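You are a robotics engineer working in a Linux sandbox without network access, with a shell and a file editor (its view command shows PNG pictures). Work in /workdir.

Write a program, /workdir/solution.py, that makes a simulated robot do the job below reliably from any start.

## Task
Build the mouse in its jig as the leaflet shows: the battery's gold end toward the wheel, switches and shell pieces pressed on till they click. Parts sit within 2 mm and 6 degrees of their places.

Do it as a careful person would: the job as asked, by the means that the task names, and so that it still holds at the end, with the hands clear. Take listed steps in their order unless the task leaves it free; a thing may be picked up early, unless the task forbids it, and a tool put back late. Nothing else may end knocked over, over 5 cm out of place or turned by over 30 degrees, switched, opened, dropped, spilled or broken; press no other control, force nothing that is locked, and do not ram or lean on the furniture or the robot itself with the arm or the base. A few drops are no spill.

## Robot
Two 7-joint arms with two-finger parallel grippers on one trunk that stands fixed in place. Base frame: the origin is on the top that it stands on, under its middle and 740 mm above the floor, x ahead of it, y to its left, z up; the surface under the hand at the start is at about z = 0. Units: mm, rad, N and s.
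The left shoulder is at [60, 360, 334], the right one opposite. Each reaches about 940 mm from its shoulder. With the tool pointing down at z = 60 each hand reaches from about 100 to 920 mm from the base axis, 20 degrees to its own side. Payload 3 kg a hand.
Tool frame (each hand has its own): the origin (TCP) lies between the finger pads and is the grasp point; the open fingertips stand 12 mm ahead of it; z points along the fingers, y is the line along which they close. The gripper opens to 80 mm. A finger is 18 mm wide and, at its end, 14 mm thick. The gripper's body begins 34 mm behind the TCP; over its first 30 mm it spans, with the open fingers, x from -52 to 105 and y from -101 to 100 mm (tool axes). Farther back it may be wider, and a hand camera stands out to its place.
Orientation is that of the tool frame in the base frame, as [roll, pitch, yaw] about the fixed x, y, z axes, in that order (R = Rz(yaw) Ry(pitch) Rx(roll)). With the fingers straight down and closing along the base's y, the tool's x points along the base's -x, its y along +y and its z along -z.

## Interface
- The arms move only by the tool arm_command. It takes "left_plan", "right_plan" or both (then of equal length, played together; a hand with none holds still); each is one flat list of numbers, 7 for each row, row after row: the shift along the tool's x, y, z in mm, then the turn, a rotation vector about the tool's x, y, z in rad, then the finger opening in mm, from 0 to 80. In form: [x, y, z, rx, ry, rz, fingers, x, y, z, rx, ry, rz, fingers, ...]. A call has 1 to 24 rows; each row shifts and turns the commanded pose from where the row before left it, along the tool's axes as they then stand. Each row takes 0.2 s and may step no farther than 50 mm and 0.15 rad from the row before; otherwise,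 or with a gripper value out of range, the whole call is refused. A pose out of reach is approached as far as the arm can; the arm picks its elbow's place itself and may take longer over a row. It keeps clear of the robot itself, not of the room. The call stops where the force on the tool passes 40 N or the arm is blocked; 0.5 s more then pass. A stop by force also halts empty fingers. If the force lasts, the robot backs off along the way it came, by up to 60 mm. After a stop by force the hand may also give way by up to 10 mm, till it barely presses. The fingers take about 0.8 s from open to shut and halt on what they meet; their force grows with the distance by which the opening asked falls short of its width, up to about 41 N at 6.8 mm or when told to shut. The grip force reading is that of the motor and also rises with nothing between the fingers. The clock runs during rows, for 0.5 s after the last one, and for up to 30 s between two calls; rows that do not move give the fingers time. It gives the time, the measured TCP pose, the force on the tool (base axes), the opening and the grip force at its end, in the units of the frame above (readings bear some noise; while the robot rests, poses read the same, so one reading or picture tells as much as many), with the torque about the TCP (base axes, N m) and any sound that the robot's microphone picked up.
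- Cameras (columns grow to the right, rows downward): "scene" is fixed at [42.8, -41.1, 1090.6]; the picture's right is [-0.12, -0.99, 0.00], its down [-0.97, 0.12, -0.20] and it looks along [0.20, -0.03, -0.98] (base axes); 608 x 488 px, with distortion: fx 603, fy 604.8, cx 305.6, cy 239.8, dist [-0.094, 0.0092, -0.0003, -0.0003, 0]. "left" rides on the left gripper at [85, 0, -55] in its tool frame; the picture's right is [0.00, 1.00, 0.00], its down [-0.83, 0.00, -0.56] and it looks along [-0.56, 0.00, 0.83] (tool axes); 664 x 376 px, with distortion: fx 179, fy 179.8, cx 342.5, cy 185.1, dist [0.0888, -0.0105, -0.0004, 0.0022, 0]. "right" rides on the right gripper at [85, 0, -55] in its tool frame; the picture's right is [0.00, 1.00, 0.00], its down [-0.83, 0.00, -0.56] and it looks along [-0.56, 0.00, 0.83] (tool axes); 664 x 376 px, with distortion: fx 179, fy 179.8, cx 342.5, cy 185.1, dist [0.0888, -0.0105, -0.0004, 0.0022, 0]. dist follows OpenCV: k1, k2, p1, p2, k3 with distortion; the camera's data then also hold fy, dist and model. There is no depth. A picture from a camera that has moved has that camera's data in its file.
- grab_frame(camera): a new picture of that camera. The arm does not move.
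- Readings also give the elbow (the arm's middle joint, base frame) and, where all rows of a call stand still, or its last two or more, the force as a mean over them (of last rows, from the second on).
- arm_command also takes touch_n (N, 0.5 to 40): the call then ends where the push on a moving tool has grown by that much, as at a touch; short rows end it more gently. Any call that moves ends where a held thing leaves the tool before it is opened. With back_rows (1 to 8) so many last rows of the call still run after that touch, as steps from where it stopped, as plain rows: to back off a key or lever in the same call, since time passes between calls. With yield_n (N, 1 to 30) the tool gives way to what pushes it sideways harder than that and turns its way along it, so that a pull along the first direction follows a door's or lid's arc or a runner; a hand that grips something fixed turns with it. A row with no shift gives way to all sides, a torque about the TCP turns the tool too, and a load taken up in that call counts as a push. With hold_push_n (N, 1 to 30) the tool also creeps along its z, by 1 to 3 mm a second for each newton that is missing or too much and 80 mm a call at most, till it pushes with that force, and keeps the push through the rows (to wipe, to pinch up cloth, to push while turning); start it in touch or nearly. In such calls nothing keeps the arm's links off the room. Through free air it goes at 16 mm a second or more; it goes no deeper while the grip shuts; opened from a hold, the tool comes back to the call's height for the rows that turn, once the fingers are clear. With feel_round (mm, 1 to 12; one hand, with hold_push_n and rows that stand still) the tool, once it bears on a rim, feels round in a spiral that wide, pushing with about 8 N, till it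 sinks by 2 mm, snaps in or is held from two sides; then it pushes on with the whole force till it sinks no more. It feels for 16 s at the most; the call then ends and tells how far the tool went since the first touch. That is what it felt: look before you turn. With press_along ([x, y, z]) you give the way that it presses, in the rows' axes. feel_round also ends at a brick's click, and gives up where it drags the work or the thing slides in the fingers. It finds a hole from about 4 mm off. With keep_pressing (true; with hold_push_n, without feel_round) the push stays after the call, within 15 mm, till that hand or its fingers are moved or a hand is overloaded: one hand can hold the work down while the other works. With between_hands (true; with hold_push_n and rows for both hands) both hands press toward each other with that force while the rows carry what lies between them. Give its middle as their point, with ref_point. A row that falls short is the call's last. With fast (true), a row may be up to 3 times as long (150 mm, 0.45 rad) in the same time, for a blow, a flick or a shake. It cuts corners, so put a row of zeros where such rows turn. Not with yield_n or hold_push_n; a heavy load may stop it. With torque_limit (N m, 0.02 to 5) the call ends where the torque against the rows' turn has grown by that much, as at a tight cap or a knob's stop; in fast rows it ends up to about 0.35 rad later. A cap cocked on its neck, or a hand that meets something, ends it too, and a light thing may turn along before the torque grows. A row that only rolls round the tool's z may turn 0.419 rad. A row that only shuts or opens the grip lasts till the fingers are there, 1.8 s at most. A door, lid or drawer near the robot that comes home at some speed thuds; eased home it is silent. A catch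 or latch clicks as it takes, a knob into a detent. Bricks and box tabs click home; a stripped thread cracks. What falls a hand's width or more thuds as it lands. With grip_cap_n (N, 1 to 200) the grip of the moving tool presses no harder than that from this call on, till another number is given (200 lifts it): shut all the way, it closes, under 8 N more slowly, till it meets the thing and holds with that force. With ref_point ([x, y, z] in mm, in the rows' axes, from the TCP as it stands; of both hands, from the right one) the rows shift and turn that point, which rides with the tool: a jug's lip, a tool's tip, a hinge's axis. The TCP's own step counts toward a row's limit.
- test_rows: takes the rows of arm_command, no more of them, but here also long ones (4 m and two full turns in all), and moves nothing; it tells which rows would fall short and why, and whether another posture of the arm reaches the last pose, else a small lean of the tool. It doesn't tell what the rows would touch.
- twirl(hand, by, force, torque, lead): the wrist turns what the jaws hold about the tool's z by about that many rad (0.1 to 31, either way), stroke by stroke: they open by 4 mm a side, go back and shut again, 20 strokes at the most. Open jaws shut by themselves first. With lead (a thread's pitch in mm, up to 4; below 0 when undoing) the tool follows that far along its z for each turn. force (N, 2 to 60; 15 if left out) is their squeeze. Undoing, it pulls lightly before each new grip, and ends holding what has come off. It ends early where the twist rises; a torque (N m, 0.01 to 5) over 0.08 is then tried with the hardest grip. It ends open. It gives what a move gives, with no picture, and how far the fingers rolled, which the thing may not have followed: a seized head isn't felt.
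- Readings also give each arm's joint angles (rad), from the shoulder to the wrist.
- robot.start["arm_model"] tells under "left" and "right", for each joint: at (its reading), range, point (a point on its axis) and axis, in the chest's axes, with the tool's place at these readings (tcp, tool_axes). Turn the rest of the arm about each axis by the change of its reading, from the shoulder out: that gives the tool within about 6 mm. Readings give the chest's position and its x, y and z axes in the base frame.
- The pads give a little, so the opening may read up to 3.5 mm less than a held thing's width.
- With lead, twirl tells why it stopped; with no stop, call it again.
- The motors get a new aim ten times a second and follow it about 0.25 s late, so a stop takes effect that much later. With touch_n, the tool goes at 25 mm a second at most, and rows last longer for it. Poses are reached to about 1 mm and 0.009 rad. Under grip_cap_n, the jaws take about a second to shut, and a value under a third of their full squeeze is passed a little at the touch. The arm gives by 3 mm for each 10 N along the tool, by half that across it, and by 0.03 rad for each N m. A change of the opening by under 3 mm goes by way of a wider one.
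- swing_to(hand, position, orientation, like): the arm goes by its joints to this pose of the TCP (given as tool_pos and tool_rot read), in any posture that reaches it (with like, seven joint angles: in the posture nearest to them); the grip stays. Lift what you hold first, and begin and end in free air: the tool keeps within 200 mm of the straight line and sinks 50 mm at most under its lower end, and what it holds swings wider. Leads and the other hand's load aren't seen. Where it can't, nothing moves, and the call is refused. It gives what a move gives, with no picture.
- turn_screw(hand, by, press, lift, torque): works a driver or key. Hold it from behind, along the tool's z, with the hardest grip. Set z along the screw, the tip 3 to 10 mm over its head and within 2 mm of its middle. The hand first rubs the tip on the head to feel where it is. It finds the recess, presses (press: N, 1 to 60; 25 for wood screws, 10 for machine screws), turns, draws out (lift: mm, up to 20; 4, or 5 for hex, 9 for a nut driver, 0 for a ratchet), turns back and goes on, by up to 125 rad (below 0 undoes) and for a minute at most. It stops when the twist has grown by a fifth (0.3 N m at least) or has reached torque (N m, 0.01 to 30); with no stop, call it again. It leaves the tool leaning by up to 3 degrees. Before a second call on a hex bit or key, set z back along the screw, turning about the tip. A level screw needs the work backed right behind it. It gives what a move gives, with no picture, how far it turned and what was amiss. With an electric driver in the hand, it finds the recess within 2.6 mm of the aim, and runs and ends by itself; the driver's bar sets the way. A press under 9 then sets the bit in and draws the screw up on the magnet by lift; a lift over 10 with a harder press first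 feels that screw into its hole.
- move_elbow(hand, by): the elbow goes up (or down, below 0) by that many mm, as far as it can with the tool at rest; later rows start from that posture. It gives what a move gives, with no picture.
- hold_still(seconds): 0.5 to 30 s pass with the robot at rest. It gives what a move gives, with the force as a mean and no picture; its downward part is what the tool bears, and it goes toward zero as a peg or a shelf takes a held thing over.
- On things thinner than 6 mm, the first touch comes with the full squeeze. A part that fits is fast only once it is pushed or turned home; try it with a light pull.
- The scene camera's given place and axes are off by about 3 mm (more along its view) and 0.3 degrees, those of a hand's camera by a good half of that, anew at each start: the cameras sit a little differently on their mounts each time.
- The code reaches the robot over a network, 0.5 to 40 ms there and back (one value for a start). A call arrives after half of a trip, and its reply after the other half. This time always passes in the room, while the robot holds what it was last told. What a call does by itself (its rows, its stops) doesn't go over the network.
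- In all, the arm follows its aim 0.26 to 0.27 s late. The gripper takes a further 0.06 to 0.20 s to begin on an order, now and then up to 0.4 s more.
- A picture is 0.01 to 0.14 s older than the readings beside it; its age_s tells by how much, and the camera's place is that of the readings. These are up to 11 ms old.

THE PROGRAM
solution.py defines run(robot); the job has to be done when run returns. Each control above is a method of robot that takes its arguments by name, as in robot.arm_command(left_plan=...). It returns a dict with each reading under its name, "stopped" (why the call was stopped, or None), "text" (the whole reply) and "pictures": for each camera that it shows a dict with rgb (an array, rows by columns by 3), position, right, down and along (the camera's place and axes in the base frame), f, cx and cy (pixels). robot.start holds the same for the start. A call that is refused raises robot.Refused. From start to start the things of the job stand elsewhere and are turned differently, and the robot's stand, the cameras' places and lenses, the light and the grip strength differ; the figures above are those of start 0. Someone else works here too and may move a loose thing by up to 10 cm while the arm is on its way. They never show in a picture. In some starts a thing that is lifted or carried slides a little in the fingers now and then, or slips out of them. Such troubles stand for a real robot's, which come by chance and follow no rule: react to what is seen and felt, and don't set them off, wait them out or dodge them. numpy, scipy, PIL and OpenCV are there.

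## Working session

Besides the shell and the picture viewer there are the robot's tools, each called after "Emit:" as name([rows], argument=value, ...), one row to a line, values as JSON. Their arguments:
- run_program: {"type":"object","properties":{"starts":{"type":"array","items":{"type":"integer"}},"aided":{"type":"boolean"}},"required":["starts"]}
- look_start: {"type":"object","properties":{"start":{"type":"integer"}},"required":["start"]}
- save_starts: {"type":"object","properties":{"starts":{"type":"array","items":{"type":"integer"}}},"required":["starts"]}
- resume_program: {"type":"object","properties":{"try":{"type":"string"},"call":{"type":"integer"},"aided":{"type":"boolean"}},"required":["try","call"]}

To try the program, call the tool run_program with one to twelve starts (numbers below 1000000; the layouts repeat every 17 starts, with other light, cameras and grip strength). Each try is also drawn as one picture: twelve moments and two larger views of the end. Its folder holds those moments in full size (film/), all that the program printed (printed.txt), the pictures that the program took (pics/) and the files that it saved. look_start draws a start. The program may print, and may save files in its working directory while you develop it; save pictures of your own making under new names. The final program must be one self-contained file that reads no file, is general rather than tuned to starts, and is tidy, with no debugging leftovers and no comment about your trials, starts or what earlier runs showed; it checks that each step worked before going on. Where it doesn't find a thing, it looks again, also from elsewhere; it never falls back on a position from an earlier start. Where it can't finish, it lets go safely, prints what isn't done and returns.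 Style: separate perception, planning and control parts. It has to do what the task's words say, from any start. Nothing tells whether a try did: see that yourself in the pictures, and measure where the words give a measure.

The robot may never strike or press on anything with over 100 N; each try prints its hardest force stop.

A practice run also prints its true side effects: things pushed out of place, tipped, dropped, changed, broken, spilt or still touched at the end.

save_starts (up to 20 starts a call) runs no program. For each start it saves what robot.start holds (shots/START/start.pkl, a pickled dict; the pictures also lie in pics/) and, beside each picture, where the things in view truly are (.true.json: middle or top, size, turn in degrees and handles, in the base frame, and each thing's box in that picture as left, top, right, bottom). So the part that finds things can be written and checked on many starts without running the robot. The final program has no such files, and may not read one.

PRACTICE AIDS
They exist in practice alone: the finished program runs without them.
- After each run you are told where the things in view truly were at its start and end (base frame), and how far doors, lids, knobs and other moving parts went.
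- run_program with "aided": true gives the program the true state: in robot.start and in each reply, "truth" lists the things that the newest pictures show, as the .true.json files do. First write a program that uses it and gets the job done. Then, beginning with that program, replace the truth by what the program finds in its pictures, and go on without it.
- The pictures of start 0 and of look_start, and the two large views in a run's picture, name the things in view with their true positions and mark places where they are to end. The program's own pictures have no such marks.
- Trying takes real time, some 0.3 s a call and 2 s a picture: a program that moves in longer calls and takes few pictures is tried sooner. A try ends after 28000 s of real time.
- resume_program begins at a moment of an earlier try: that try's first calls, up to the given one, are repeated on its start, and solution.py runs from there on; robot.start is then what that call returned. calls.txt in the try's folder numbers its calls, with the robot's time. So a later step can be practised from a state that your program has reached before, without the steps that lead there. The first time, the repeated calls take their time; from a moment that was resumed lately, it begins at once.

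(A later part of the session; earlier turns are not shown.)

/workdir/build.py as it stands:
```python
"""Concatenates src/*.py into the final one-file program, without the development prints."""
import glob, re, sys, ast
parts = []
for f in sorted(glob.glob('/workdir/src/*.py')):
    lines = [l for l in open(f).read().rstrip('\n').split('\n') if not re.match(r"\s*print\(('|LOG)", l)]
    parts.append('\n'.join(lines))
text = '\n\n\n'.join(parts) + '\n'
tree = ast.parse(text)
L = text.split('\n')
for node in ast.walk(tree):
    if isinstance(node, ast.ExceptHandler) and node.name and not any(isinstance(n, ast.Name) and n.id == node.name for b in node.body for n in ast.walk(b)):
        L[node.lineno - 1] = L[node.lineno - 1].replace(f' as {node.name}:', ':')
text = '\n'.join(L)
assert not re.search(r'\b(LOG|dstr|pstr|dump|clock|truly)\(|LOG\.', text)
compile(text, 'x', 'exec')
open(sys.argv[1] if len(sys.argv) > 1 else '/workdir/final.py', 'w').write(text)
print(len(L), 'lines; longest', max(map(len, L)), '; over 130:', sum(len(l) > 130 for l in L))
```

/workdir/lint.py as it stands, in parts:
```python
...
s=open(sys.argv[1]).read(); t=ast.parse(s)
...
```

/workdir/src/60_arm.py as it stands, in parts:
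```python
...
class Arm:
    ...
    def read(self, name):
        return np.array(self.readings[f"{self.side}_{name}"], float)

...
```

Emit:
run_program(starts=[171,172,173,174], aided=true)

```text
start 171: the program ran to its end; ended at 902 s after 565 calls; force stops 0; side effects: ms wheel is still touched; picture: runs/048_start171/film.png
truly, at the start (base frame, mm): sensor lens middle [159.0, 179.0, 8.0], turned -77.0 degrees; mouse circuit board middle [483.0, 130.0, 21.0], turned 148.0 degrees; steel weight middle [169.0, -140.0, 7.0], turned 161.0 degrees; steel weight middle [159.0, 21.0, 7.0], turned -63.0 degrees; scroll wheel middle [305.0, 100.0, 26.0], turned -90.0 degrees; mouse battery middle [408.0, 42.0, 19.0], turned 99.0 degrees; red microswitch middle [311.0, 306.0, 17.0], turned 161.0 degrees; red microswitch middle [404.0, 141.0, 17.0], turned 57.0 degrees; nose strip middle [165.0, -200.0, 4.0], turned 9.0 degrees; orange speed key middle [383.0, 4.0, 16.0], turned 74.0 degrees; left mouse button middle [372.0, -188.0, 20.0], turned -151.0 degrees; right mouse button middle [461.0, -108.0, 20.0], turned 105.0 degrees; teal palm cover middle [424.0, 243.0, 28.0], turned 156.0 degrees; mouse leaflet middle [625.0, 15.0, 133.0], turned -90.0 degrees; brown work board middle [350.0, 15.0, 15.0], turned -90.0 degrees; grey mouse base middle [300.0, 15.0, 19.0], turned -90.0 degrees
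truly, at the end (base frame, mm): sensor lens middle [311.0, 15.0, 22.0], turned -90.0 degrees; mouse circuit board middle [326.0, 15.0, 30.0], turned -90.0 degrees; steel weight middle [275.0, 32.0, 22.0], turned -114.0 degrees; steel weight middle [276.0, -2.0, 22.0], turned -75.0 degrees; scroll wheel middle [322.0, 114.0, 119.0], turned -35.0 degrees; mouse battery middle [275.0, 15.0, 22.0], turned -89.0 degrees; red microswitch middle [404.0, 141.0, 17.0], turned 57.0 degrees; nose strip middle [165.0, -200.0, 4.0], turned 9.0 degrees; orange speed key middle [383.0, 4.0, 16.0], turned 74.0 degrees; left mouse button middle [372.0, -188.0, 20.0], turned -151.0 degrees; right mouse button middle [461.0, -108.0, 20.0], turned 105.0 degrees; teal palm cover middle [424.0, 243.0, 28.0], turned 156.0 degrees; grey mouse base middle [299.0, 15.0, 19.0], turned -90.0 degrees; brown work board middle [350.0, 15.0, 15.0], turned -90.0 degrees; mouse leaflet middle [625.0, 15.0, 133.0], turned -90.0 degrees
!! 227 it slid in the fingers
!! 306 it does not sit in its place
!! 317 it slipped out of the fingers
!! 465 it does not sit in its place
!! 513 it slipped out of the fingers
KeyError: 'dev limit'
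561 [904s cpu 188s 491M]

start 172: the program ran to its end; ended at 903 s after 561 calls; force stops 0; side effects: ms wheel is still touched; picture: runs/048_start172/film.png
truly, at the start (base frame, mm): sensor lens middle [458.0, 75.0, 20.0], turned -145.0 degrees; mouse circuit board middle [193.0, -93.0, 21.0], turned -92.0 degrees; steel weight middle [280.0, -142.0, 19.0], turned -35.0 degrees; steel weight middle [437.0, -295.0, 19.0], turned -124.0 degrees; scroll wheel middle [305.0, 0.0, 26.0], turned -90.0 degrees; mouse battery middle [192.0, 88.0, 19.0], turned 48.0 degrees; red microswitch middle [422.0, 93.0, 17.0], turned 66.0 degrees; red microswitch middle [433.0, -20.0, 17.0], turned -64.0 degrees; nose strip middle [259.0, 40.0, 16.0], turned -107.0 degrees; orange speed key middle [262.0, -272.0, 16.0], turned -77.0 degrees; left mouse button middle [392.0, -170.0, 20.0], turned -156.0 degrees; right mouse button middle [426.0, -223.0, 20.0], turned -26.0 degrees; teal palm cover middle [371.0, 230.0, 28.0], turned 111.0 degrees; mouse leaflet middle [625.0, -85.0, 133.0], turned -90.0 degrees; brown work board middle [350.0, -85.0, 15.0], turned -90.0 degrees; grey mouse base middle [300.0, -85.0, 19.0], turned -90.0 degrees
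truly, at the end (base frame, mm): sensor lens middle [311.0, -85.0, 22.0], turned 91.0 degrees; mouse circuit board middle [325.0, -85.0, 30.0], turned -89.0 degrees; steel weight middle [276.0, -68.0, 22.0], turned 108.0 degrees; steel weight middle [276.0, -102.0, 22.0], turned -92.0 degrees; scroll wheel middle [334.0, -84.0, 57.0], turned -90.0 degrees; mouse battery middle [275.0, -85.0, 22.0], turned 91.0 degrees; red microswitch middle [422.0, 93.0, 17.0], turned 66.0 degrees; red microswitch middle [433.0, -20.0, 17.0], turned -64.0 degrees; nose strip middle [259.0, 40.0, 16.0], turned -107.0 degrees; orange speed key middle [262.0, -272.0, 16.0], turned -77.0 degrees; left mouse button middle [392.0, -170.0, 20.0], turned -156.0 degrees; right mouse button middle [426.0, -223.0, 20.0], turned -26.0 degrees; teal palm cover middle [371.0, 230.0, 28.0], turned 111.0 degrees; brown work board middle [350.0, -85.0, 15.0], turned -90.0 degrees; grey mouse base middle [300.0, -85.0, 19.0], turned -90.0 degrees; mouse leaflet middle [625.0, -85.0, 133.0], turned -90.0 degrees
!! 283 it does not sit in its place
!! 379 it does not sit in its place
!! 537 it slipped out of the fingers
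KeyError: 'dev limit'
561 [840s cpu 173s 578M]

start 173: the program ran to its end; ended at 666 s after 407 calls; force stops 0; side effects: none; picture: runs/048_start173/film.png
truly, at the start (base frame, mm): sensor lens middle [462.0, 46.0, 20.0], turned 119.0 degrees; mouse circuit board middle [320.0, -258.0, 21.0], turned -138.0 degrees; steel weight middle [339.0, -372.0, 19.0], turned -83.0 degrees; steel weight middle [417.0, -91.0, 19.0], turned -157.0 degrees; scroll wheel middle [305.0, 0.0, 26.0], turned -90.0 degrees; mouse battery middle [455.0, -37.0, 19.0], turned 172.0 degrees; red microswitch middle [449.0, -216.0, 17.0], turned 116.0 degrees; red microswitch middle [460.0, 95.0, 17.0], turned 63.0 degrees; nose strip middle [385.0, -79.0, 16.0], turned -163.0 degrees; orange speed key middle [236.0, -343.0, 16.0], turned -124.0 degrees; left mouse button middle [159.0, 59.0, 8.0], turned -126.0 degrees; right mouse button middle [148.0, -225.0, 8.0], turned 146.0 degrees; teal palm cover middle [438.0, 145.0, 28.0], turned 92.0 degrees; mouse leaflet middle [626.0, -91.0, 133.0], turned -89.0 degrees; brown work board middle [350.0, -85.0, 15.0], turned -90.0 degrees; grey mouse base middle [300.0, -85.0, 19.0], turned -90.0 degrees
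truly, at the end (base frame, mm): sensor lens middle [311.0, -85.0, 22.0], turned 90.0 degrees; mouse circuit board middle [326.0, -85.0, 30.0], turned -90.0 degrees; steel weight middle [275.0, -69.0, 22.0], turned 32.0 degrees; steel weight middle [276.0, -102.0, 22.0], turned 140.0 degrees; scroll wheel middle [334.0, -85.0, 37.0], turned -90.0 degrees; mouse battery middle [276.0, -86.0, 21.0], turned -90.0 degrees; red microswitch middle [460.0, 95.0, 17.0], turned 63.0 degrees; nose strip middle [385.0, -79.0, 16.0], turned -163.0 degrees; orange speed key middle [236.0, -343.0, 16.0], turned -124.0 degrees; left mouse button middle [159.0, 59.0, 8.0], turned -126.0 degrees; right mouse button middle [148.0, -225.0, 8.0], turned 146.0 degrees; teal palm cover middle [438.0, 145.0, 28.0], turned 92.0 degrees; grey mouse base middle [300.0, -85.0, 19.0], turned -90.0 degrees; brown work board middle [350.0, -85.0, 15.0], turned -90.0 degrees; mouse leaflet middle [626.0, -91.0, 133.0], turned -89.0 degrees
!! 193 it does not sit in its place
  DONE wheel
407 [649s cpu 141s 480M]

start 174: the program ran to its end; ended at 752 s after 416 calls; force stops 0; side effects: none; picture: runs/048_start174/film.png
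truly, at the start (base frame, mm): sensor lens middle [232.0, 169.0, 20.0], turned 102.0 degrees; mouse circuit board middle [136.0, 118.0, 21.0], turned 49.0 degrees; steel weight middle [406.0, 7.0, 19.0], turned -107.0 degrees; scroll wheel middle [255.0, 0.0, 26.0], turned -90.0 degrees; mouse battery middle [348.0, -244.0, 19.0], turned -155.0 degrees; nose strip middle [97.0, -111.0, 4.0], turned 28.0 degrees; left mouse button middle [370.0, 121.0, 20.0], turned -16.0 degrees; right mouse button middle [132.0, -5.0, 11.0], turned 11.0 degrees; teal palm cover middle [378.0, -165.0, 28.0], turned -60.0 degrees; mouse leaflet middle [581.0, -117.0, 133.0], turned -89.0 degrees
truly, at the end (base frame, mm): sensor lens middle [261.0, -85.0, 22.0], turned 90.0 degrees; mouse circuit board middle [276.0, -85.0, 30.0], turned -90.0 degrees; steel weight middle [225.0, -103.0, 22.0], turned -55.0 degrees; steel weight middle [225.0, -68.0, 22.0], turned 118.0 degrees; scroll wheel middle [284.0, -85.0, 37.0], turned -90.0 degrees; mouse battery middle [225.0, -86.0, 22.0], turned -90.0 degrees; red microswitch middle [232.0, 200.0, 17.0], turned 131.0 degrees; red microswitch middle [393.0, -88.0, 17.0], turned 71.0 degrees; nose strip middle [97.0, -111.0, 4.0], turned 28.0 degrees; orange speed key middle [437.0, -79.0, 16.0], turned -179.0 degrees; left mouse button middle [370.0, 121.0, 20.0], turned -16.0 degrees; right mouse button middle [132.0, -5.0, 11.0], turned 11.0 degrees; teal palm cover middle [378.0, -165.0, 28.0], turned -60.0 degrees; grey mouse base middle [249.0, -85.0, 19.0], turned -90.0 degrees; brown work board middle [300.0, -85.0, 15.0], turned -90.0 degrees; mouse leaflet middle [581.0, -117.0, 133.0], turned -89.0 degrees
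!! 173 it is no longer where it was seen
  DONE wheel
416 [758s cpu 183s 390M]
```

```bash
cd /workdir; for s in 171 172 173 174; do echo == $s; grep -E "MISSEAT|placed|touch|press|^!!|DONE" runs/048_start$s/out.txt | sed -E 's/  base ([0-9]+) .*placed/ \1 placed/' | cut -c1-150; done
```

```text
== 171
  MISSEAT [0.96 1.52 0.  ]
 214 placed [-0.15  0.05 -0.47] [-0.1 -0.4  0.6] 0.96 true [ 0.6 -0.   0.4] yaw -90.0 tilt 0
  DONE lens
!! 227 it slid in the fingers 
  MISSEAT [0.45 2.12 0.  ]
 259 placed [-0.21  3.05  2.74] [-13.3  -1.8   0.6] 0.84 true [ 0.1 -0.3  2.8] yaw -90.0 tilt 8
 265 placed [0.1  1.71 3.18] [ 0.1 -0.1 -0. ] 0.76 true [1.4 0.1 2.4] yaw -90.0 tilt 8
   touch [-0.27  0.95  6.61] [-0.   0.1 -0.1] [0.1  1.71 3.18]
   press circuit board 271 [-2.27  1.25  0.11] [ 0.1  0.  -0.1] {'snaps': 0, 'pops': 0} [ 0.01 18.1  31.1 ] [ 0.  0. -1.]
 277 placed [ 0.02 -0.03 -0.16] [ 0.4 -0.  -0.2] 1.21 true [-0.6  0.  -0.3] yaw -90.0 tilt 0
  DONE circuit board
  MISSEAT [0.   4.99 0.  ]
 300 placed [0.21 4.27 5.69] [12.5  0.  -0.2] 1.09 true [ 0.6  0.2 -0.3] yaw -140.0 tilt 79
 306 placed [0.18 4.19 5.31] [12.8  0.  -0.3] 1.02 true [0.7 0.2 0.1] yaw -140.0 tilt 79
!! 306 it does not sit in its place 
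!! 317 it slipped out of the fingers 
 362 placed [-0.33 -0.5  -0.06] [-0.5 -0.   0.8] 1.09 true [-0.4 -0.   0.5] yaw -89.0 tilt 81
  DONE battery
  MISSEAT [ 0.44 -1.87  0.  ]
 387 placed [ 0.08 -0.08 -0.21] [ 1.6 -1.9 -0. ] 1.47 true [-0.1  0.2  1. ] yaw -114.0 tilt 0
  DONE weight
  MISSEAT [0.39 2.54 0.  ]
 412 placed [-0.8  -3.   -0.19] [  3.5 -11.3   0. ] 1.23 true [1.7 0.4 2. ] yaw -75.0 tilt 28
 417 placed [-2.08 -1.99  0.47] [15.6 -1.   0. ] 1.34 true [ 0.7 -0.8  1.4] yaw -75.0 tilt 28
   touch [0.67 0.47 3.46] [-0.2  0.1  0.2] [-2.08 -1.99  0.47]
   press weight 423 [ 2.87 -3.73  0.56] [-0.2  0.1  0.2] {'snaps': 0, 'pops': 0} [ 17.  -24.   28.1] [-0.  0. -1.]
 429 placed [-0.28  0.43 -0.1 ] [ 0.4  0.6 -0. ] 1.39 true [ 0.2 -0.4  1. ] yaw -75.0 tilt 0
  DONE weight
  MISSEAT [ 1.86 -1.08  0.  ]
 459 placed [ 1.89 -2.44  0.92] [-0.  -8.5 -6.4] 0.4 true [  4.1  59.3 -18.5] yaw -116.0 tilt 72
 465 placed [2.73 0.39 2.83] [ -0.  -12.2  -2.7] 0.28 true [  1.1  60.2 -20.4] yaw -116.0 tilt 72
!! 465 it does not sit in its place 
!! 513 it slipped out of the fingers 
    b.persist(functools.partial(b.fit,STEPS[i]),5); print('  DONE',STEPS[i].kind.name)
== 172
  MISSEAT [ 0.46 -2.36  0.  ]
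 243 placed [-0.05 -0.46  3.51] [-14.9  -1.2  -0.2] 0.9 true [ 0.  -0.  -2.6] yaw 90.0 tilt 18
 248 placed [ 0.01 -0.22  1.35] [-18.6  -0.    0.3] 1.0 true [-0.2 -0.  -0.4] yaw 90.0 tilt 18
   touch [ 0.19 -0.23  1.61] [-0.2 -0.   0.1] [ 0.01 -0.22  1.35]
   press lens 254 [0.69 0.27 1.31] [-0.2 -0.   0.1] {'snaps': 0, 'pops': 0} [ 0.  11.2 29.6] [-0. -0. -1.]
 260 placed [-0.22  0.18  2.01] [-15.3  -4.9   1.6] 1.17 true [-0.7 -0.3 -1.1] yaw 90.0 tilt 17
 266 placed [ 0.1  -0.47  2.1 ] [-10.7   0.    0.4] 0.95 true [ 0.1  0.1 -1.1] yaw 90.0 tilt 17
   touch [0.58 0.03 1.46] [ 0.  -0.2 -0. ] [ 0.1  -0.47  2.1 ]
   press lens 272 [1.08 0.43 1.36] [-0.1 -0.2 -0. ] {'snaps': 0, 'pops': 0} [ 0.  11.2 29.6] [-0. -0. -1.]
 278 placed [-0.48  0.52  4.02] [-9.  -1.4 -0.1] 0.87 true [ 0.1 -0.5 -3.1] yaw 90.0 tilt 17
 283 placed [-0.35  0.25  1.2 ] [-17.3  -0.1  -0.1] 1.0 true [ 0.3 -0.4 -0.2] yaw 90.0 tilt 17
!! 283 it does not sit in its place 
 314 placed [-0.07 -0.43  2.44] [-0.4 -0.1 -0.1] 0.9 true [ 0.1 -0.2 -2.4] yaw 91.0 tilt 0
 320 placed [-0.07  0.1  -0.17] [ 0.4 -0.   0.4] 1.15 true [-0.4 -0.2  0.2] yaw 91.0 tilt 0
  DONE lens
  MISSEAT [-0.48 -1.83  0.  ]
 343 placed [ 0.3   0.17 -0.25] [ 0.1 -0.1 -0.1] 1.03 true [-0.2  0.1 -0.1] yaw -89.0 tilt 0
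  DONE circuit board
  MISSEAT [0.   4.14 0.  ]
 373 placed [-0.14  3.28  5.18] [12.5  0.   0.7] 0.94 true [0.2 0.3 0.3] yaw -86.0 tilt 17
 379 placed [-0.96  3.09  5.18] [13.5 -0.  -0.6] 0.93 true [ 0.4 -0.4  0.3] yaw -86.0 tilt 17
!! 379 it does not sit in its place 
 432 placed [-0.26 -0.26 -0.28] [1.  0.  0.3] 1.01 true [-0.4  0.1 -0.2] yaw 91.0 tilt 169
  DONE battery
  MISSEAT [2.1  1.79 0.  ]
 455 placed [-1.92 -2.48  2.45] [  7.  -18.9  -0. ] 0.84 true [ 0.4 -0.5 -0.5] yaw 95.0 tilt 42
 461 placed [-1.63 -2.37  0.99] [ 10.2 -21.9  -0. ] 0.94 true [ 0.3 -0.2  0.9] yaw 95.0 tilt 42
   touch [0.55 0.38 3.51] [0.  0.2 0. ] [-1.63 -2.37  0.99]
   press weight 468 [ 5.75 -3.32  1.51] [-0.2  0.1  0.1] {'snaps': 0, 'pops': 0} [-17.  -24.   28.1] [-0. -0. -1.]
 474 placed [ 0.44  0.41 -0.06] [-0.7 -3.1  0. ] 1.41 true [-0.   0.5  1. ] yaw 108.0 tilt 0
  DONE weight
  MISSEAT [-0.9  -1.78  0.  ]
 500 placed [0.39 2.59 1.35] [-24.8   6.5  -0. ] 1.28 true [-0.3 -0.6  0.6] yaw -95.0 tilt 34
 505 placed [0.67 2.36 1.28] [-28.8   4.6   0. ] 1.46 true [-0.1 -0.3  0.6] yaw -95.0 tilt 34
   touch [ 0.5  -0.54  3.72] [ 0.  0. -0.] [0.67 2.36 1.28]
   press weight 512 [-3.7   1.36  0.72] [ 0.1 -0.1 -0. ] {'snaps': 0, 'pops': 0} [ 17.  -24.   28.1] [-0. -0. -1.]
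 518 placed [-0.1  -0.85 -0.48] [-5.5  2.9  0. ] 1.18 true [ 1.  -0.1  1.4] yaw -92.0 tilt 0
 523 placed [ 0.01 -0.17 -0.32] [-1.9  1.7  0. ] 1.38 true [0.3 0.1 1.2] yaw -92.0 tilt 0
  DONE weight
!! 537 it slipped out of the fingers 
  MISSEAT [-1.32 -2.46  0.  ]
    b.persist(functools.partial(b.fit,STEPS[i]),5); print('  DONE',STEPS[i].kind.name)
    arm.glide(shifted(tool,off+Z*(step.lead+1.5))); arm.move(shifted(tool,off+Z*(step.drop-1.5)),step=0.7,touch_n=3)
== 173
  MISSEAT [-0.14 -2.55  0.  ]
 152 placed [-0.15  0.48  1.32] [-11.1  -0.6   0.4] 0.97 true [-1.3 -0.3 -0.4] yaw 90.0 tilt 18
 157 placed [-0.16 -0.29  2.42] [-17.8  -0.2   0.3] 1.05 true [-0.4 -0.3 -1.5] yaw 90.0 tilt 18
   touch [-0.26  0.59  1.49] [-0.2  0.1  0.1] [-0.16 -0.29  2.42]
   press lens 163 [0.04 0.49 1.39] [-0.2  0.1  0.1] {'snaps': 0, 'pops': 0} [ 0.  11.2 29.6] [-0. -0. -1.]
 169 placed [-0.73 -0.02  2.52] [-12.5  -4.7   1.6] 1.09 true [ 0.7 -0.6 -1.6] yaw 90.0 tilt 17
 175 placed [-0.43  0.01  1.45] [-16.3   0.1   0.5] 1.22 true [ 0.4 -0.2 -0.6] yaw 90.0 tilt 17
   touch [ 0.64 -0.07  1.39] [ 0.   0.  -0.2] [-0.43  0.01  1.45]
   press lens 181 [ 0.84 -0.27  1.29] [-0.1  0.  -0.2] {'snaps': 0, 'pops': 0} [-0.  11.2 29.6] [ 0.  0. -1.]
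 187 placed [-0.44  0.41  3.33] [-12.2  -3.7   1.3] 1.08 true [ 0.3  0.  -2.4] yaw 90.0 tilt 17
 193 placed [-0.28  0.27  1.52] [-16.4   0.4   0.6] 1.21 true [ 0.3  0.2 -0.6] yaw 90.0 tilt 17
!! 193 it does not sit in its place 
 219 placed [ 0.25 -0.46  2.34] [-0.2 -0.4  0.2] 0.96 true [ 1.2 -0.7 -2.4] yaw 90.0 tilt 0
 225 placed [ 0.03  0.26 -0.18] [-0.4 -0.3  0.1] 0.9 true [ 0.3 -0.8  0.1] yaw 90.0 tilt 0
  DONE lens
  MISSEAT [-1.86  0.42  0.  ]
 248 placed [-2.03  1.62  3.75] [-7.8 -4.7 -0.2] 0.92 true [ 1.6 -0.6  0.8] yaw -91.0 tilt 15
 254 placed [-1.41  1.96  3.44] [-11.4  -1.   -0.9] 0.9 true [ 1.2 -0.   1.1] yaw -91.0 tilt 15
   touch [-0.23  0.89  6.2 ] [ 0.1  0.1 -0.1] [-1.41  1.96  3.44]
   press circuit board 260 [-2.43 -1.41  0.1 ] [-0.   0.  -0.1] {'snaps': 0, 'pops': 0} [ 0.  18.1 31.1] [ 0. -0. -1.]
 266 placed [-0.15 -0.37  0.12] [ 0.1 -0.2  0. ] 1.16 true [ 0.5 -0.1 -0.6] yaw -90.0 tilt 0
  DONE circuit board
  MISSEAT [0.  3.8 0. ]
 289 placed [ 0.44  0.33 -0.37] [ 1.2 -0.  -0.7] 1.02 true [-0.1  0.1  0.8] yaw -91.0 tilt 13
  DONE battery
  MISSEAT [ 1.44 -1.81  0.  ]
 313 placed [3.95 0.52 0.92] [-12.7   2.7   0. ] 1.1 true [0.1 2.1 1.9] yaw 32.0 tilt 35
 319 placed [3.72 0.84 1.75] [-10.9   9.1  -0. ] 1.11 true [-0.   2.4  1. ] yaw 32.0 tilt 35
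   touch [ 0.23 -0.01  3.87] [-0.  -0.   0.1] [3.72 0.84 1.75]
   press weight 325 [-1.97  6.49  0.47] [-0.  -0.   0.2] {'snaps': 0, 'pops': 0} [-17.  -24.   28.1] [ 0.  0. -1.]
 331 placed [ 0.33 -0.41 -0.09] [-3.3 -0.1  0. ] 1.26 true [ 0.3 -0.   0.8] yaw 31.0 tilt 0
  DONE weight
  MISSEAT [1.1 2.3 0. ]
 356 placed [ 0.08 -3.54  1.08] [  2.6 -12.4  -0. ] 1.08 true [ 2.2 -0.4  0.7] yaw 134.0 tilt 31
 361 placed [ 0.09 -3.28  1.21] [13.4 -7.1 -0. ] 1.15 true [ 1.9 -0.3  0.6] yaw 134.0 tilt 31
   touch [ 0.08 -0.64  3.46] [-0.  0. -0.] [ 0.09 -3.28  1.21]
   press weight 367 [ 5.58 -1.34  1.46] [-0.1 -0.1  0. ] {'snaps': 0, 'pops': 0} [ 17.  -24.   28.1] [ 0.  0. -1.]
 373 placed [-0.29 -0.15 -0.09] [-5.4  2.4  0. ] 1.02 true [ 0.7 -0.7  0.9] yaw 140.0 tilt 0
 378 placed [-0.31  0.31 -0.17] [-0.9  0.3 -0. ] 1.21 true [0.1 0.3 1. ] yaw 140.0 tilt 0
  DONE weight
  MISSEAT [ 0.62 -2.27  0.  ]
 407 placed [-0.62  0.73  0.08] [-0.   4.2  1.5] 0.89 true [-0.1 -0.8  0.3] yaw -90.0 tilt 90
  DONE wheel
== 174
  MISSEAT [2.51 0.18 0.  ]
 148 placed [0.66 0.32 1.15] [ -0.6 -11.2  -1.8] 1.27 true [ 0.6 -0.3 -0.3] yaw 88.0 tilt 11
 155 placed [0.7  0.4  1.35] [ -0.4 -11.   -1.8] 1.23 true [ 0.5 -0.4 -0.4] yaw 88.0 tilt 11
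   touch [0.91 0.36 2.32] [-0.1  0.2 -0.1] [0.7  0.4  1.35]
   press lens 161 [-0.19  2.06 -0.18] [-0.1  0.2 -0.1] {'snaps': 0, 'pops': 0} [ 0.  11.2 29.6] [ 0. -0. -1.]
 167 placed [ 0.34  0.73 -0.37] [0.1 0.2 0.3] 1.14 true [0.2 0.3 0.3] yaw 90.0 tilt 0
  DONE lens
!! 173 it is no longer where it was seen 
  MISSEAT [-1.33  2.39  0.  ]
 214 placed [-0.34  2.77  3.79] [-9.   0.3 -1.3] 0.95 true [ 0.5 -0.3  1.8] yaw -91.0 tilt 8
 220 placed [-1.23  1.79  3.32] [-5.3 -5.1 -0.1] 0.71 true [ 1.6 -1.2  2.3] yaw -91.0 tilt 8
   touch [ 0.4  -0.49  7.06] [-0.1  0.1 -0.1] [-1.23  1.79  3.32]
   press circuit board 226 [-2.4  -2.79  0.06] [-0.2 -0.  -0.1] {'snaps': 0, 'pops': 0} [ 0.01 18.1  31.1 ] [-0. -0. -1.]
 232 placed [-0.19 -0.34 -0.3 ] [ 0.2 -0.1  0. ] 1.15 true [-0.5 -0.4 -0.1] yaw -90.0 tilt 0
  DONE circuit board
  MISSEAT [0.   4.73 0.  ]
 255 placed [-0.29  3.36  5.04] [11.1 -0.   0.6] 0.94 true [ 1.3 -0.5  0.4] yaw -87.0 tilt 17
 260 placed [-1.48  3.41  3.7 ] [7.6 0.  5.2] 0.57 true [ 1.1 -1.6  1.8] yaw -87.0 tilt 17
   touch [ 0.12 -0.47  6.89] [-0.1 -0.2 -0. ] [-1.48  3.41  3.7 ]
   press battery 267 [-7.78 -1.67  5.09] [-0.1 -0.2 -0.1] {'snaps': 0, 'pops': 0} [  0.  -25.3  28.6] [-0. -0. -1.]
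 273 placed [0.1  1.25 2.93] [ 6.7  0.  -0.5] 0.92 true [ 0.2 -0.  -0.4] yaw -89.0 tilt 13
 279 placed [-0.    1.15  2.98] [ 6.9 -0.  -0.6] 1.03 true [ 0.3 -0.1 -0.5] yaw -89.0 tilt 13
   touch [ 0.21 -0.31  3.99] [ 0.1 -0.1 -0. ] [-0.    1.15  2.98]
   press battery 286 [-3.19 -0.91  0.09] [ 0.1 -0.1 -0. ] {'snaps': 0, 'pops': 0} [ -0.  -25.3  28.6] [-0. -0. -1.]
 292 placed [ 0.13  0.44 -0.15] [ 0.2  0.  -0.2] 1.05 true [ 0.  -0.  -0.3] yaw -90.0 tilt 11
  DONE battery
  MISSEAT [-1.01 -2.61  0.  ]
 316 placed [1.63 2.18 1.2 ] [-27.9   8.9  -0.1] 1.23 true [0.1 0.8 0.7] yaw 112.0 tilt 39
 322 placed [1.58 2.19 1.21] [-27.5   9.2   0.1] 1.32 true [-0.   0.6  0.6] yaw 112.0 tilt 39
   touch [ 0.28 -0.11  3.53] [-0.1  0.   0.3] [1.58 2.19 1.21]
   press weight 329 [-2.82  1.39  3.53] [-0.2 -0.1  0.4] {'snaps': 0, 'pops': 0} [-17.  -24.   28.1] [ 0. -0. -1.]
 335 placed [0.82 1.78 0.65] [-17.2   7.1   0. ] 1.38 true [0.  0.3 1.2] yaw 116.0 tilt 25
 340 placed [1.05 1.39 0.95] [-22.4   5.1  -0. ] 1.43 true [0.5 0.5 0.9] yaw 116.0 tilt 25
   touch [ 0.47 -0.24  3.46] [ 0.  -0.1 -0. ] [1.05 1.39 0.95]
   press weight 347 [-1.43  1.96  0.56] [-0.1 -0.1 -0. ] {'snaps': 0, 'pops': 0} [-17.  -24.   28.1] [ 0. -0. -1.]
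 353 placed [ 0.18 -0.19 -0.4 ] [-1.5 -3.8 -0. ] 1.41 true [-0.2  0.7  1.3] yaw 118.0 tilt 0
  DONE weight
  MISSEAT [ 0.24 -2.08  0.  ]
 376 placed [ 1.14 -0.36 -0.18] [-0.8 -8.2  0. ] 1.31 true [-0.   0.8  1. ] yaw -55.0 tilt 0
 381 placed [ 0.17 -0.34 -0.29] [-1.5  0.8 -0. ] 1.38 true [ 0.  -0.3  1.2] yaw -55.0 tilt 0
  DONE weight
  MISSEAT [-0.76  2.28  0.  ]
 410 placed [-0.92  0.56 -0.35] [-0.   6.5 -1.6] 0.99 true [ 0.1 -0.7  0.8] yaw -90.0 tilt 18
 416 placed [-0.56  0.41 -0.26] [ 0.   3.8 -2.2] 0.97 true [ 0.3 -0.4  0.7] yaw -90.0 tilt 18
  DONE wheel
```

```bash
cd /workdir && cp -r src src_bak48 && python build.py solution.py && python lint.py solution.py 120; wc -l solution.py; grep -n "print(" solution.py; python -c "
import ast,sys;ast.parse(open('solution.py').read())
import importlib.util as u;s=u.spec_from_file_location('s','solution.py');m=u.module_from_spec(s);sys.modules['s']=m;s.loader.exec_module(m);print('ok')"; cp solution.py built_049.py; df -h /workdir | tail -1
```

```text
3076 lines; longest 120 ; over 130: 0
0 over 120
3075 solution.py
3035:                print(f"Trying again, since {reason}.")
3049:            print(f"The {step.kind.name} is in its place.")
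3066:            print(f"All parts are in, but {builder.unfastened()} came off and did not click again.")
3068:            print("The mouse is built.")
3071:        print(f"Stopped at the {names[0]}: {reason}. Not fitted: {', '.join(names)}.")
3075:        print(f"The hands could not be taken away: {reason}.")
ok
/dev/vda        252G   13G   70G  15% /
```

Emit:
run_program(starts=[188,189,190,191,192,193,194,195,196,197])

```text
start 188: the program ran to its end; ended at 1180 s after 750 calls; force stops 0; side effects: none; picture: runs/049_start188/film.png
truly, at the start (base frame, mm): sensor lens middle [159.0, 179.0, 8.0], turned -77.0 degrees; mouse circuit board middle [483.0, 130.0, 21.0], turned 148.0 degrees; steel weight middle [169.0, -140.0, 7.0], turned 161.0 degrees; steel weight middle [159.0, 21.0, 7.0], turned -63.0 degrees; scroll wheel middle [305.0, 100.0, 26.0], turned -90.0 degrees; mouse battery middle [408.0, 42.0, 19.0], turned 99.0 degrees; red microswitch middle [311.0, 306.0, 17.0], turned 161.0 degrees; red microswitch middle [404.0, 141.0, 17.0], turned 57.0 degrees; nose strip middle [165.0, -200.0, 4.0], turned 9.0 degrees; orange speed key middle [383.0, 4.0, 16.0], turned 74.0 degrees; left mouse button middle [372.0, -188.0, 20.0], turned -151.0 degrees; right mouse button middle [461.0, -108.0, 20.0], turned 105.0 degrees; teal palm cover middle [424.0, 243.0, 28.0], turned 156.0 degrees; mouse leaflet middle [625.0, 15.0, 133.0], turned -90.0 degrees; brown work board middle [350.0, 15.0, 15.0], turned -90.0 degrees; grey mouse base middle [300.0, 15.0, 19.0], turned -90.0 degrees
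truly, at the end (base frame, mm): mouse circuit board middle [326.0, 14.0, 30.0], turned -91.0 degrees; steel weight middle [276.0, -2.0, 22.0], turned -122.0 degrees; steel weight middle [276.0, 31.0, 22.0], turned 37.0 degrees; scroll wheel middle [334.0, 14.0, 37.0], turned -91.0 degrees; mouse battery middle [275.0, 14.0, 22.0], turned -90.0 degrees; orange speed key middle [313.0, 15.0, 37.0], turned -91.0 degrees; left mouse button middle [331.0, 31.0, 33.0], turned -89.0 degrees; right mouse button middle [331.0, -2.0, 33.0], turned -91.0 degrees; teal palm cover middle [274.0, 14.0, 33.0], turned -90.0 degrees
The lens is in its place.
The circuit board is in its place.
The switch is in its place.
The switch is in its place.
The wheel is in its place.
The battery is in its place.
The weight is in its place.
The weight is in its place.
The speed key is in its place.
The nose strip is in its place.
The left button is in its place.
The right button is in its place.
The palm cover is in its place.
The mouse is built.

start 189: the program ran to its end; ended at 1395 s after 852 calls; force stops 0; side effects: none; picture: runs/049_start189/film.png
truly, at the start (base frame, mm): sensor lens middle [458.0, 75.0, 20.0], turned -145.0 degrees; mouse circuit board middle [193.0, -93.0, 21.0], turned -92.0 degrees; steel weight middle [280.0, -142.0, 19.0], turned -35.0 degrees; steel weight middle [437.0, -295.0, 19.0], turned -124.0 degrees; scroll wheel middle [305.0, 0.0, 26.0], turned -90.0 degrees; mouse battery middle [192.0, 88.0, 19.0], turned 48.0 degrees; red microswitch middle [422.0, 93.0, 17.0], turned 67.0 degrees; red microswitch middle [433.0, -20.0, 17.0], turned -64.0 degrees; nose strip middle [259.0, 40.0, 16.0], turned -107.0 degrees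; orange speed key middle [262.0, -272.0, 16.0], turned -77.0 degrees; left mouse button middle [392.0, -170.0, 20.0], turned -156.0 degrees; right mouse button middle [427.0, -223.0, 20.0], turned -26.0 degrees; teal palm cover middle [371.0, 230.0, 28.0], turned 111.0 degrees; mouse leaflet middle [625.0, -85.0, 133.0], turned -90.0 degrees; brown work board middle [350.0, -85.0, 15.0], turned -90.0 degrees; grey mouse base middle [300.0, -85.0, 19.0], turned -90.0 degrees
truly, at the end (base frame, mm): scroll wheel middle [335.0, -85.0, 37.0], turned -88.0 degrees; orange speed key middle [314.0, -85.0, 37.0], turned -89.0 degrees; left mouse button middle [331.0, -68.0, 33.0], turned -89.0 degrees; right mouse button middle [331.0, -101.0, 33.0], turned -90.0 degrees; teal palm cover middle [275.0, -85.0, 33.0], turned -89.0 degrees
The lens is in its place.
The circuit board is in its place.
The switch is in its place.
The switch is in its place.
The wheel is in its place.
The battery is in its place.
The weight is in its place.
The weight is in its place.
The speed key is in its place.
The nose strip is in its place.
The left button is in its place.
The right button is in its place.
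The palm cover is in its place.
The mouse is built.

start 190: the program ran to its end; ended at 1104 s after 683 calls; force stops 0; side effects: none; picture: runs/049_start190/film.png
truly, at the start (base frame, mm): sensor lens middle [462.0, 46.0, 20.0], turned 119.0 degrees; mouse circuit board middle [320.0, -258.0, 21.0], turned -138.0 degrees; steel weight middle [339.0, -372.0, 19.0], turned -83.0 degrees; steel weight middle [417.0, -91.0, 19.0], turned -157.0 degrees; scroll wheel middle [305.0, 0.0, 26.0], turned -90.0 degrees; mouse battery middle [455.0, -37.0, 19.0], turned 172.0 degrees; red microswitch middle [449.0, -216.0, 17.0], turned 116.0 degrees; red microswitch middle [460.0, 95.0, 17.0], turned 63.0 degrees; nose strip middle [385.0, -79.0, 16.0], turned -163.0 degrees; orange speed key middle [236.0, -343.0, 16.0], turned -124.0 degrees; left mouse button middle [159.0, 59.0, 8.0], turned -126.0 degrees; right mouse button middle [148.0, -225.0, 8.0], turned 146.0 degrees; teal palm cover middle [438.0, 145.0, 28.0], turned 92.0 degrees; mouse leaflet middle [626.0, -91.0, 133.0], turned -89.0 degrees; brown work board middle [350.0, -85.0, 15.0], turned -90.0 degrees; grey mouse base middle [300.0, -85.0, 19.0], turned -90.0 degrees
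truly, at the end (base frame, mm): scroll wheel middle [335.0, -84.0, 37.0], turned -89.0 degrees; orange speed key middle [314.0, -85.0, 37.0], turned -89.0 degrees; left mouse button middle [331.0, -67.0, 33.0], turned -88.0 degrees; right mouse button middle [332.0, -101.0, 33.0], turned -90.0 degrees; teal palm cover middle [275.0, -85.0, 33.0], turned -89.0 degrees
The lens is in its place.
The circuit board is in its place.
The switch is in its place.
The switch is in its place.
The wheel is in its place.
The battery is in its place.
The weight is in its place.
The weight is in its place.
The speed key is in its place.
The nose strip is in its place.
The left button is in its place.
The right button is in its place.
The palm cover is in its place.
The mouse is built.

start 191: the program ran to its end; ended at 1349 s after 783 calls; force stops 0; side effects: none; picture: runs/049_start191/film.png
truly, at the start (base frame, mm): sensor lens middle [232.0, 169.0, 20.0], turned 102.0 degrees; mouse circuit board middle [136.0, 118.0, 21.0], turned 49.0 degrees; steel weight middle [406.0, 7.0, 19.0], turned -107.0 degrees; steel weight middle [157.0, -64.0, 19.0], turned 40.0 degrees; scroll wheel middle [255.0, 0.0, 26.0], turned -90.0 degrees; mouse battery middle [348.0, -244.0, 19.0], turned -155.0 degrees; red microswitch middle [232.0, 200.0, 17.0], turned 131.0 degrees; red microswitch middle [393.0, -88.0, 17.0], turned 71.0 degrees; nose strip middle [97.0, -111.0, 4.0], turned 28.0 degrees; orange speed key middle [437.0, -79.0, 16.0], turned -179.0 degrees; left mouse button middle [370.0, 121.0, 20.0], turned -16.0 degrees; right mouse button middle [132.0, -5.0, 11.0], turned 11.0 degrees; teal palm cover middle [378.0, -165.0, 28.0], turned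 -60.0 degrees; mouse leaflet middle [581.0, -117.0, 133.0], turned -89.0 degrees; brown work board middle [300.0, -85.0, 15.0], turned -90.0 degrees
truly, at the end (base frame, mm): mouse circuit board middle [276.0, -84.0, 30.0], turned -90.0 degrees; scroll wheel middle [284.0, -85.0, 37.0], turned -90.0 degrees; red microswitch middle [287.0, -97.0, 27.0], turned 91.0 degrees; nose strip middle [302.0, -84.0, 27.0], turned -90.0 degrees; orange speed key middle [263.0, -84.0, 37.0], turned -89.0 degrees; left mouse button middle [281.0, -67.0, 33.0], turned -90.0 degrees; right mouse button middle [281.0, -101.0, 33.0], turned -90.0 degrees; teal palm cover middle [225.0, -84.0, 33.0], turned -90.0 degrees
The lens is in its place.
The circuit board is in its place.
The switch is in its place.
The switch is in its place.
The wheel is in its place.
The battery is in its place.
The weight is in its place.
The weight is in its place.
The speed key is in its place.
The nose strip is in its place.
The left button is in its place.
The right button is in its place.
The palm cover is in its place.
The mouse is built.

start 192: the program ran to its end; ended at 1399 s after 843 calls; force stops 0; side effects: none; picture: runs/049_start192/film.png
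truly, at the start (base frame, mm): sensor lens middle [215.0, 77.0, 20.0], turned -73.0 degrees; mouse circuit board middle [467.0, -107.0, 21.0], turned -29.0 degrees; steel weight middle [237.0, 15.0, 19.0], turned 23.0 degrees; steel weight middle [248.0, 70.0, 19.0], turned 147.0 degrees; scroll wheel middle [305.0, 50.0, 26.0], turned -90.0 degrees; mouse battery middle [402.0, -214.0, 19.0], turned 10.0 degrees; red microswitch middle [145.0, -33.0, 5.0], turned -179.0 degrees; red microswitch middle [321.0, 251.0, 17.0], turned -165.0 degrees; nose strip middle [453.0, -23.0, 16.0], turned 94.0 degrees; orange speed key middle [447.0, 43.0, 16.0], turned 63.0 degrees; left mouse button middle [352.0, 166.0, 28.0], turned -28.0 degrees; right mouse button middle [139.0, -170.0, 8.0], turned -11.0 degrees; teal palm cover middle [387.0, 264.0, 28.0], turned 34.0 degrees; mouse leaflet middle [624.0, -32.0, 133.0], turned -89.0 degrees; brown work board middle [350.0, -35.0, 15.0], turned -90.0 degrees; grey mouse base middle [300.0, -35.0, 19.0], turned -90.0 degrees
truly, at the end (base frame, mm): scroll wheel middle [335.0, -35.0, 37.0], turned -89.0 degrees; orange speed key middle [314.0, -35.0, 37.0], turned -89.0 degrees; left mouse button middle [331.0, -18.0, 33.0], turned -89.0 degrees; right mouse button middle [332.0, -51.0, 33.0], turned -89.0 degrees; teal palm cover middle [275.0, -35.0, 33.0], turned -89.0 degrees
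The lens is in its place.
The circuit board is in its place.
The switch is in its place.
The switch is in its place.
The wheel is in its place.
Trying again, since it is no longer where it was seen.
The battery is in its place.
The weight is in its place.
The weight is in its place.
Trying again, since it slipped out of the fingers.
The speed key is in its place.
The nose strip is in its place.
Trying again, since the fingers missed it.
Trying again, since it slipped out of the fingers.
The left button is in its place.
The right button is in its place.
The palm cover is in its place.
The mouse is built.

start 193: the program ran to its end; ended at 1657 s after 1018 calls; force stops 0; side effects: none; picture: runs/049_start193/film.png
truly, at the start (base frame, mm): sensor lens middle [180.0, -44.0, 8.0], turned 83.0 degrees; mouse circuit board middle [193.0, -96.0, 21.0], turned -60.0 degrees; steel weight middle [239.0, -282.0, 19.0], turned -117.0 degrees; steel weight middle [463.0, -159.0, 19.0], turned -78.0 degrees; scroll wheel middle [305.0, 50.0, 26.0], turned -90.0 degrees; mouse battery middle [462.0, -205.0, 19.0], turned -7.0 degrees; red microswitch middle [326.0, 138.0, 17.0], turned -80.0 degrees; red microswitch middle [414.0, 170.0, 17.0], turned 96.0 degrees; nose strip middle [182.0, -279.0, 4.0], turned 176.0 degrees; orange speed key middle [146.0, -169.0, 2.0], turned -163.0 degrees; left mouse button middle [380.0, -184.0, 20.0], turned 93.0 degrees; right mouse button middle [209.0, -258.0, 20.0], turned 77.0 degrees; teal palm cover middle [233.0, 260.0, 28.0], turned -162.0 degrees; mouse leaflet middle [625.0, -35.0, 133.0], turned -90.0 degrees; brown work board middle [350.0, -35.0, 15.0], turned -90.0 degrees; grey mouse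 base middle [300.0, -35.0, 19.0], turned -90.0 degrees
truly, at the end (base frame, mm): scroll wheel middle [334.0, -34.0, 37.0], turned -91.0 degrees; nose strip middle [352.0, -34.0, 27.0], turned -88.0 degrees; orange speed key middle [313.0, -35.0, 37.0], turned -88.0 degrees; left mouse button middle [331.0, -17.0, 33.0], turned -88.0 degrees; right mouse button middle [331.0, -51.0, 33.0], turned -89.0 degrees; teal palm cover middle [275.0, -35.0, 33.0], turned -89.0 degrees
The lens is in its place.
The circuit board is in its place.
The switch is in its place.
The switch is in its place.
The wheel is in its place.
Trying again, since it slipped out of the fingers.
The battery is in its place.
Trying again, since it slipped out of the fingers.
The weight is in its place.
The weight is in its place.
The speed key is in its place.
Trying again, since it slipped out of the fingers.
The nose strip is in its place.
Trying again, since it slipped out of the fingers.
Trying again, since the fingers missed it.
Trying again, since the fingers missed it.
Trying again, since it slipped out of the fingers.
The left button is in its place.
Trying again, since it slipped out of the fingers.
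The right button is in its place.
Trying again, since it slid in the fingers.
Trying again, since it slipped out of the fingers.
Trying again, since it slid in the fingers.
The palm cover is in its place.
The mouse is built.

start 194: the program ran to its end; ended at 1520 s after 902 calls; force stops 0; side effects: none; picture: runs/049_start194/film.png
truly, at the start (base frame, mm): sensor lens middle [399.0, -112.0, 20.0], turned 22.0 degrees; mouse circuit board middle [147.0, 111.0, 9.0], turned 56.0 degrees; steel weight middle [404.0, -276.0, 19.0], turned -179.0 degrees; steel weight middle [438.0, -191.0, 19.0], turned -94.0 degrees; scroll wheel middle [305.0, 50.0, 26.0], turned -90.0 degrees; mouse battery middle [145.0, -188.0, 7.0], turned 170.0 degrees; red microswitch middle [74.0, 53.0, 5.0], turned 124.0 degrees; nose strip middle [388.0, -172.0, 16.0], turned -63.0 degrees; orange speed key middle [224.0, -195.0, 16.0], turned 105.0 degrees; left mouse button middle [464.0, 53.0, 20.0], turned -59.0 degrees; right mouse button middle [431.0, -73.0, 20.0], turned 2.0 degrees; teal palm cover middle [229.0, 163.0, 29.0], turned 10.0 degrees; mouse leaflet middle [625.0, -35.0, 133.0], turned -90.0 degrees; brown work board middle [350.0, -35.0, 15.0], turned -90.0 degrees; grey mouse base middle [300.0, -35.0, 19.0], turned -90.0 degrees
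truly, at the end (base frame, mm): scroll wheel middle [334.0, -35.0, 37.0], turned -91.0 degrees; orange speed key middle [314.0, -35.0, 37.0], turned -91.0 degrees; left mouse button middle [331.0, -19.0, 33.0], turned -90.0 degrees; right mouse button middle [331.0, -52.0, 33.0], turned -91.0 degrees; teal palm cover middle [275.0, -35.0, 33.0], turned -90.0 degrees
The lens is in its place.
The circuit board is in its place.
The switch is in its place.
The switch is in its place.
The wheel is in its place.
The battery is in its place.
The weight is in its place.
The weight is in its place.
The speed key is in its place.
Trying again, since it slipped out of the fingers.
The nose strip is in its place.
The left button is in its place.
The right button is in its place.
Trying again, since it slipped out of the fingers.
Trying again, since it slipped out of the fingers.
The palm cover is in its place.
The mouse is built.

start 195: the program ran to its end; ended at 1443 s after 890 calls; force stops 0; side effects: none; picture: runs/049_start195/film.png
truly, at the start (base frame, mm): sensor lens middle [408.0, -113.0, 20.0], turned -174.0 degrees; mouse circuit board middle [477.0, 111.0, 21.0], turned -28.0 degrees; steel weight middle [424.0, -217.0, 19.0], turned -85.0 degrees; steel weight middle [245.0, -168.0, 19.0], turned 66.0 degrees; scroll wheel middle [305.0, 50.0, 26.0], turned -90.0 degrees; mouse battery middle [161.0, -170.0, 7.0], turned -33.0 degrees; red microswitch middle [377.0, 88.0, 17.0], turned 124.0 degrees; red microswitch middle [426.0, 196.0, 17.0], turned -150.0 degrees; nose strip middle [377.0, -299.0, 16.0], turned -132.0 degrees; orange speed key middle [237.0, -310.0, 16.0], turned -8.0 degrees; left mouse button middle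 [420.0, -237.0, 21.0], turned 37.0 degrees; right mouse button middle [326.0, -108.0, 20.0], turned -142.0 degrees; teal palm cover middle [184.0, -10.0, 22.0], turned -153.0 degrees; mouse leaflet middle [635.0, -31.0, 133.0], turned -90.0 degrees; brown work board middle [350.0, -35.0, 15.0], turned -90.0 degrees; grey mouse base middle [300.0, -35.0, 19.0], turned -90.0 degrees
truly, at the end (base frame, mm): scroll wheel middle [334.0, -34.0, 37.0], turned -90.0 degrees; orange speed key middle [313.0, -35.0, 37.0], turned -90.0 degrees; left mouse button middle [331.0, -18.0, 33.0], turned -89.0 degrees; right mouse button middle [331.0, -51.0, 33.0], turned -90.0 degrees; teal palm cover middle [274.0, -35.0, 33.0], turned -90.0 degrees
The lens is in its place.
The circuit board is in its place.
Trying again, since it slipped out of the fingers.
The switch is in its place.
The switch is in its place.
The wheel is in its place.
The battery is in its place.
Trying again, since it slid in the fingers.
The weight is in its place.
The weight is in its place.
The speed key is in its place.
The nose strip is in its place.
The left button is in its place.
Trying again, since it slipped out of the fingers.
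Trying again, since it slipped out of the fingers.
The right button is in its place.
The palm cover is in its place.
The mouse is built.

start 196: the program ran to its end; ended at 1118 s after 680 calls; force stops 0; side effects: none; picture: runs/049_start196/film.png
truly, at the start (base frame, mm): sensor lens middle [389.0, 213.0, 20.0], turned -22.0 degrees; mouse circuit board middle [442.0, 124.0, 21.0], turned 168.0 degrees; steel weight middle [221.0, -147.0, 19.0], turned 47.0 degrees; steel weight middle [421.0, -81.0, 19.0], turned -22.0 degrees; scroll wheel middle [305.0, 50.0, 26.0], turned -90.0 degrees; mouse battery middle [200.0, -94.0, 19.0], turned 119.0 degrees; red microswitch middle [309.0, -138.0, 17.0], turned -143.0 degrees; red microswitch middle [345.0, 256.0, 17.0], turned 103.0 degrees; nose strip middle [202.0, -202.0, 16.0], turned -115.0 degrees; orange speed key middle [154.0, -186.0, 2.0], turned -7.0 degrees; left mouse button middle [359.0, -188.0, 20.0], turned 130.0 degrees; right mouse button middle [204.0, -271.0, 20.0], turned -7.0 degrees; teal palm cover middle [258.0, 129.0, 29.0], turned -119.0 degrees; mouse leaflet middle [629.0, -59.0, 133.0], turned -90.0 degrees; brown work board middle [350.0, -35.0, 15.0], turned -90.0 degrees
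truly, at the end (base frame, mm): steel weight middle [276.0, -52.0, 22.0], turned -66.0 degrees; scroll wheel middle [333.0, -34.0, 37.0], turned -89.0 degrees; mouse battery middle [275.0, -35.0, 22.0], turned -90.0 degrees; nose strip middle [352.0, -34.0, 27.0], turned -89.0 degrees; orange speed key middle [313.0, -35.0, 37.0], turned -90.0 degrees; left mouse button middle [330.0, -18.0, 33.0], turned -89.0 degrees; right mouse button middle [331.0, -51.0, 33.0], turned -90.0 degrees; teal palm cover middle [274.0, -35.0, 33.0], turned -89.0 degrees
The lens is in its place.
The circuit board is in its place.
The switch is in its place.
The switch is in its place.
The wheel is in its place.
The battery is in its place.
The weight is in its place.
The weight is in its place.
The speed key is in its place.
The nose strip is in its place.
The left button is in its place.
The right button is in its place.
The palm cover is in its place.
The mouse is built.

start 197: the program ran to its end; ended at 1336 s after 799 calls; force stops 0; side effects: none; picture: runs/049_start197/film.png
truly, at the start (base frame, mm): sensor lens middle [305.0, 186.0, 20.0], turned -19.0 degrees; mouse circuit board middle [363.0, 220.0, 21.0], turned -105.0 degrees; steel weight middle [255.0, -208.0, 19.0], turned -88.0 degrees; scroll wheel middle [255.0, 50.0, 26.0], turned -90.0 degrees; mouse battery middle [404.0, -127.0, 19.0], turned 101.0 degrees; red microswitch middle [398.0, 87.0, 17.0], turned -4.0 degrees; nose strip middle [305.0, -324.0, 16.0], turned -23.0 degrees; orange speed key middle [346.0, -62.0, 16.0], turned -131.0 degrees; left mouse button middle [264.0, 263.0, 20.0], turned -131.0 degrees; right mouse button middle [359.0, -200.0, 20.0],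 turned 59.0 degrees; teal palm cover middle [410.0, -25.0, 28.0], turned -146.0 degrees; mouse leaflet middle [577.0, -55.0, 133.0], turned -89.0 degrees
truly, at the end (base frame, mm): mouse circuit board middle [276.0, -35.0, 30.0], turned -90.0 degrees; scroll wheel middle [284.0, -35.0, 37.0], turned -91.0 degrees; red microswitch middle [288.0, -48.0, 27.0], turned -90.0 degrees; nose strip middle [302.0, -35.0, 27.0], turned -92.0 degrees; orange speed key middle [264.0, -35.0, 37.0], turned -90.0 degrees; left mouse button middle [281.0, -18.0, 33.0], turned -89.0 degrees; right mouse button middle [281.0, -51.0, 33.0], turned -90.0 degrees; teal palm cover middle [225.0, -35.0, 33.0], turned -90.0 degrees
The lens is in its place.
The circuit board is in its place.
The switch is in its place.
The switch is in its place.
The wheel is in its place.
The battery is in its place.
The weight is in its place.
The weight is in its place.
The speed key is in its place.
The nose strip is in its place.
The left button is in its place.
Trying again, since it slipped out of the fingers.
The right button is in its place.
The palm cover is in its place.
The mouse is built.
```

```bash
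cd /workdir; ls runs/049_start193 runs/049_start193/film; head -5 runs/049_start193/calls.txt | cut -c1-300; for s in $(seq 188 197); do echo $s snap $(grep -ci snap runs/049_start$s/calls.txt) pop $(grep -ci pop runs/049_start$s/calls.txt) thud $(grep -ci thud runs/049_start$s/calls.txt); done; python -c "
from PIL import Image;print(Image.open('runs/049_start193/film.png').size)"
```

```text
runs/049_start193:
calls.txt
film
film.png
pics
printed.txt
solution.py

runs/049_start193/film:
00_0s.png
01_49s.png
02_95s.png
03_164s.png
04_263s.png
05_412s.png
06_576s.png
07_791s.png
08_976s.png
09_1207s.png
10_1411s.png
11_1657s.png
1 1.2 s arm_command
2 2.3 s arm_command
3 4.0 s swing_to
4 6.3 s swing_to
5 6.3 s grab_frame
188 snap 0 pop 0 thud 0
189 snap 0 pop 0 thud 0
190 snap 0 pop 0 thud 0
191 snap 0 pop 0 thud 0
192 snap 0 pop 0 thud 0
193 snap 0 pop 0 thud 0
194 snap 0 pop 0 thud 0
195 snap 0 pop 0 thud 0
196 snap 0 pop 0 thud 0
197 snap 0 pop 0 thud 0
(1280, 1000)
```

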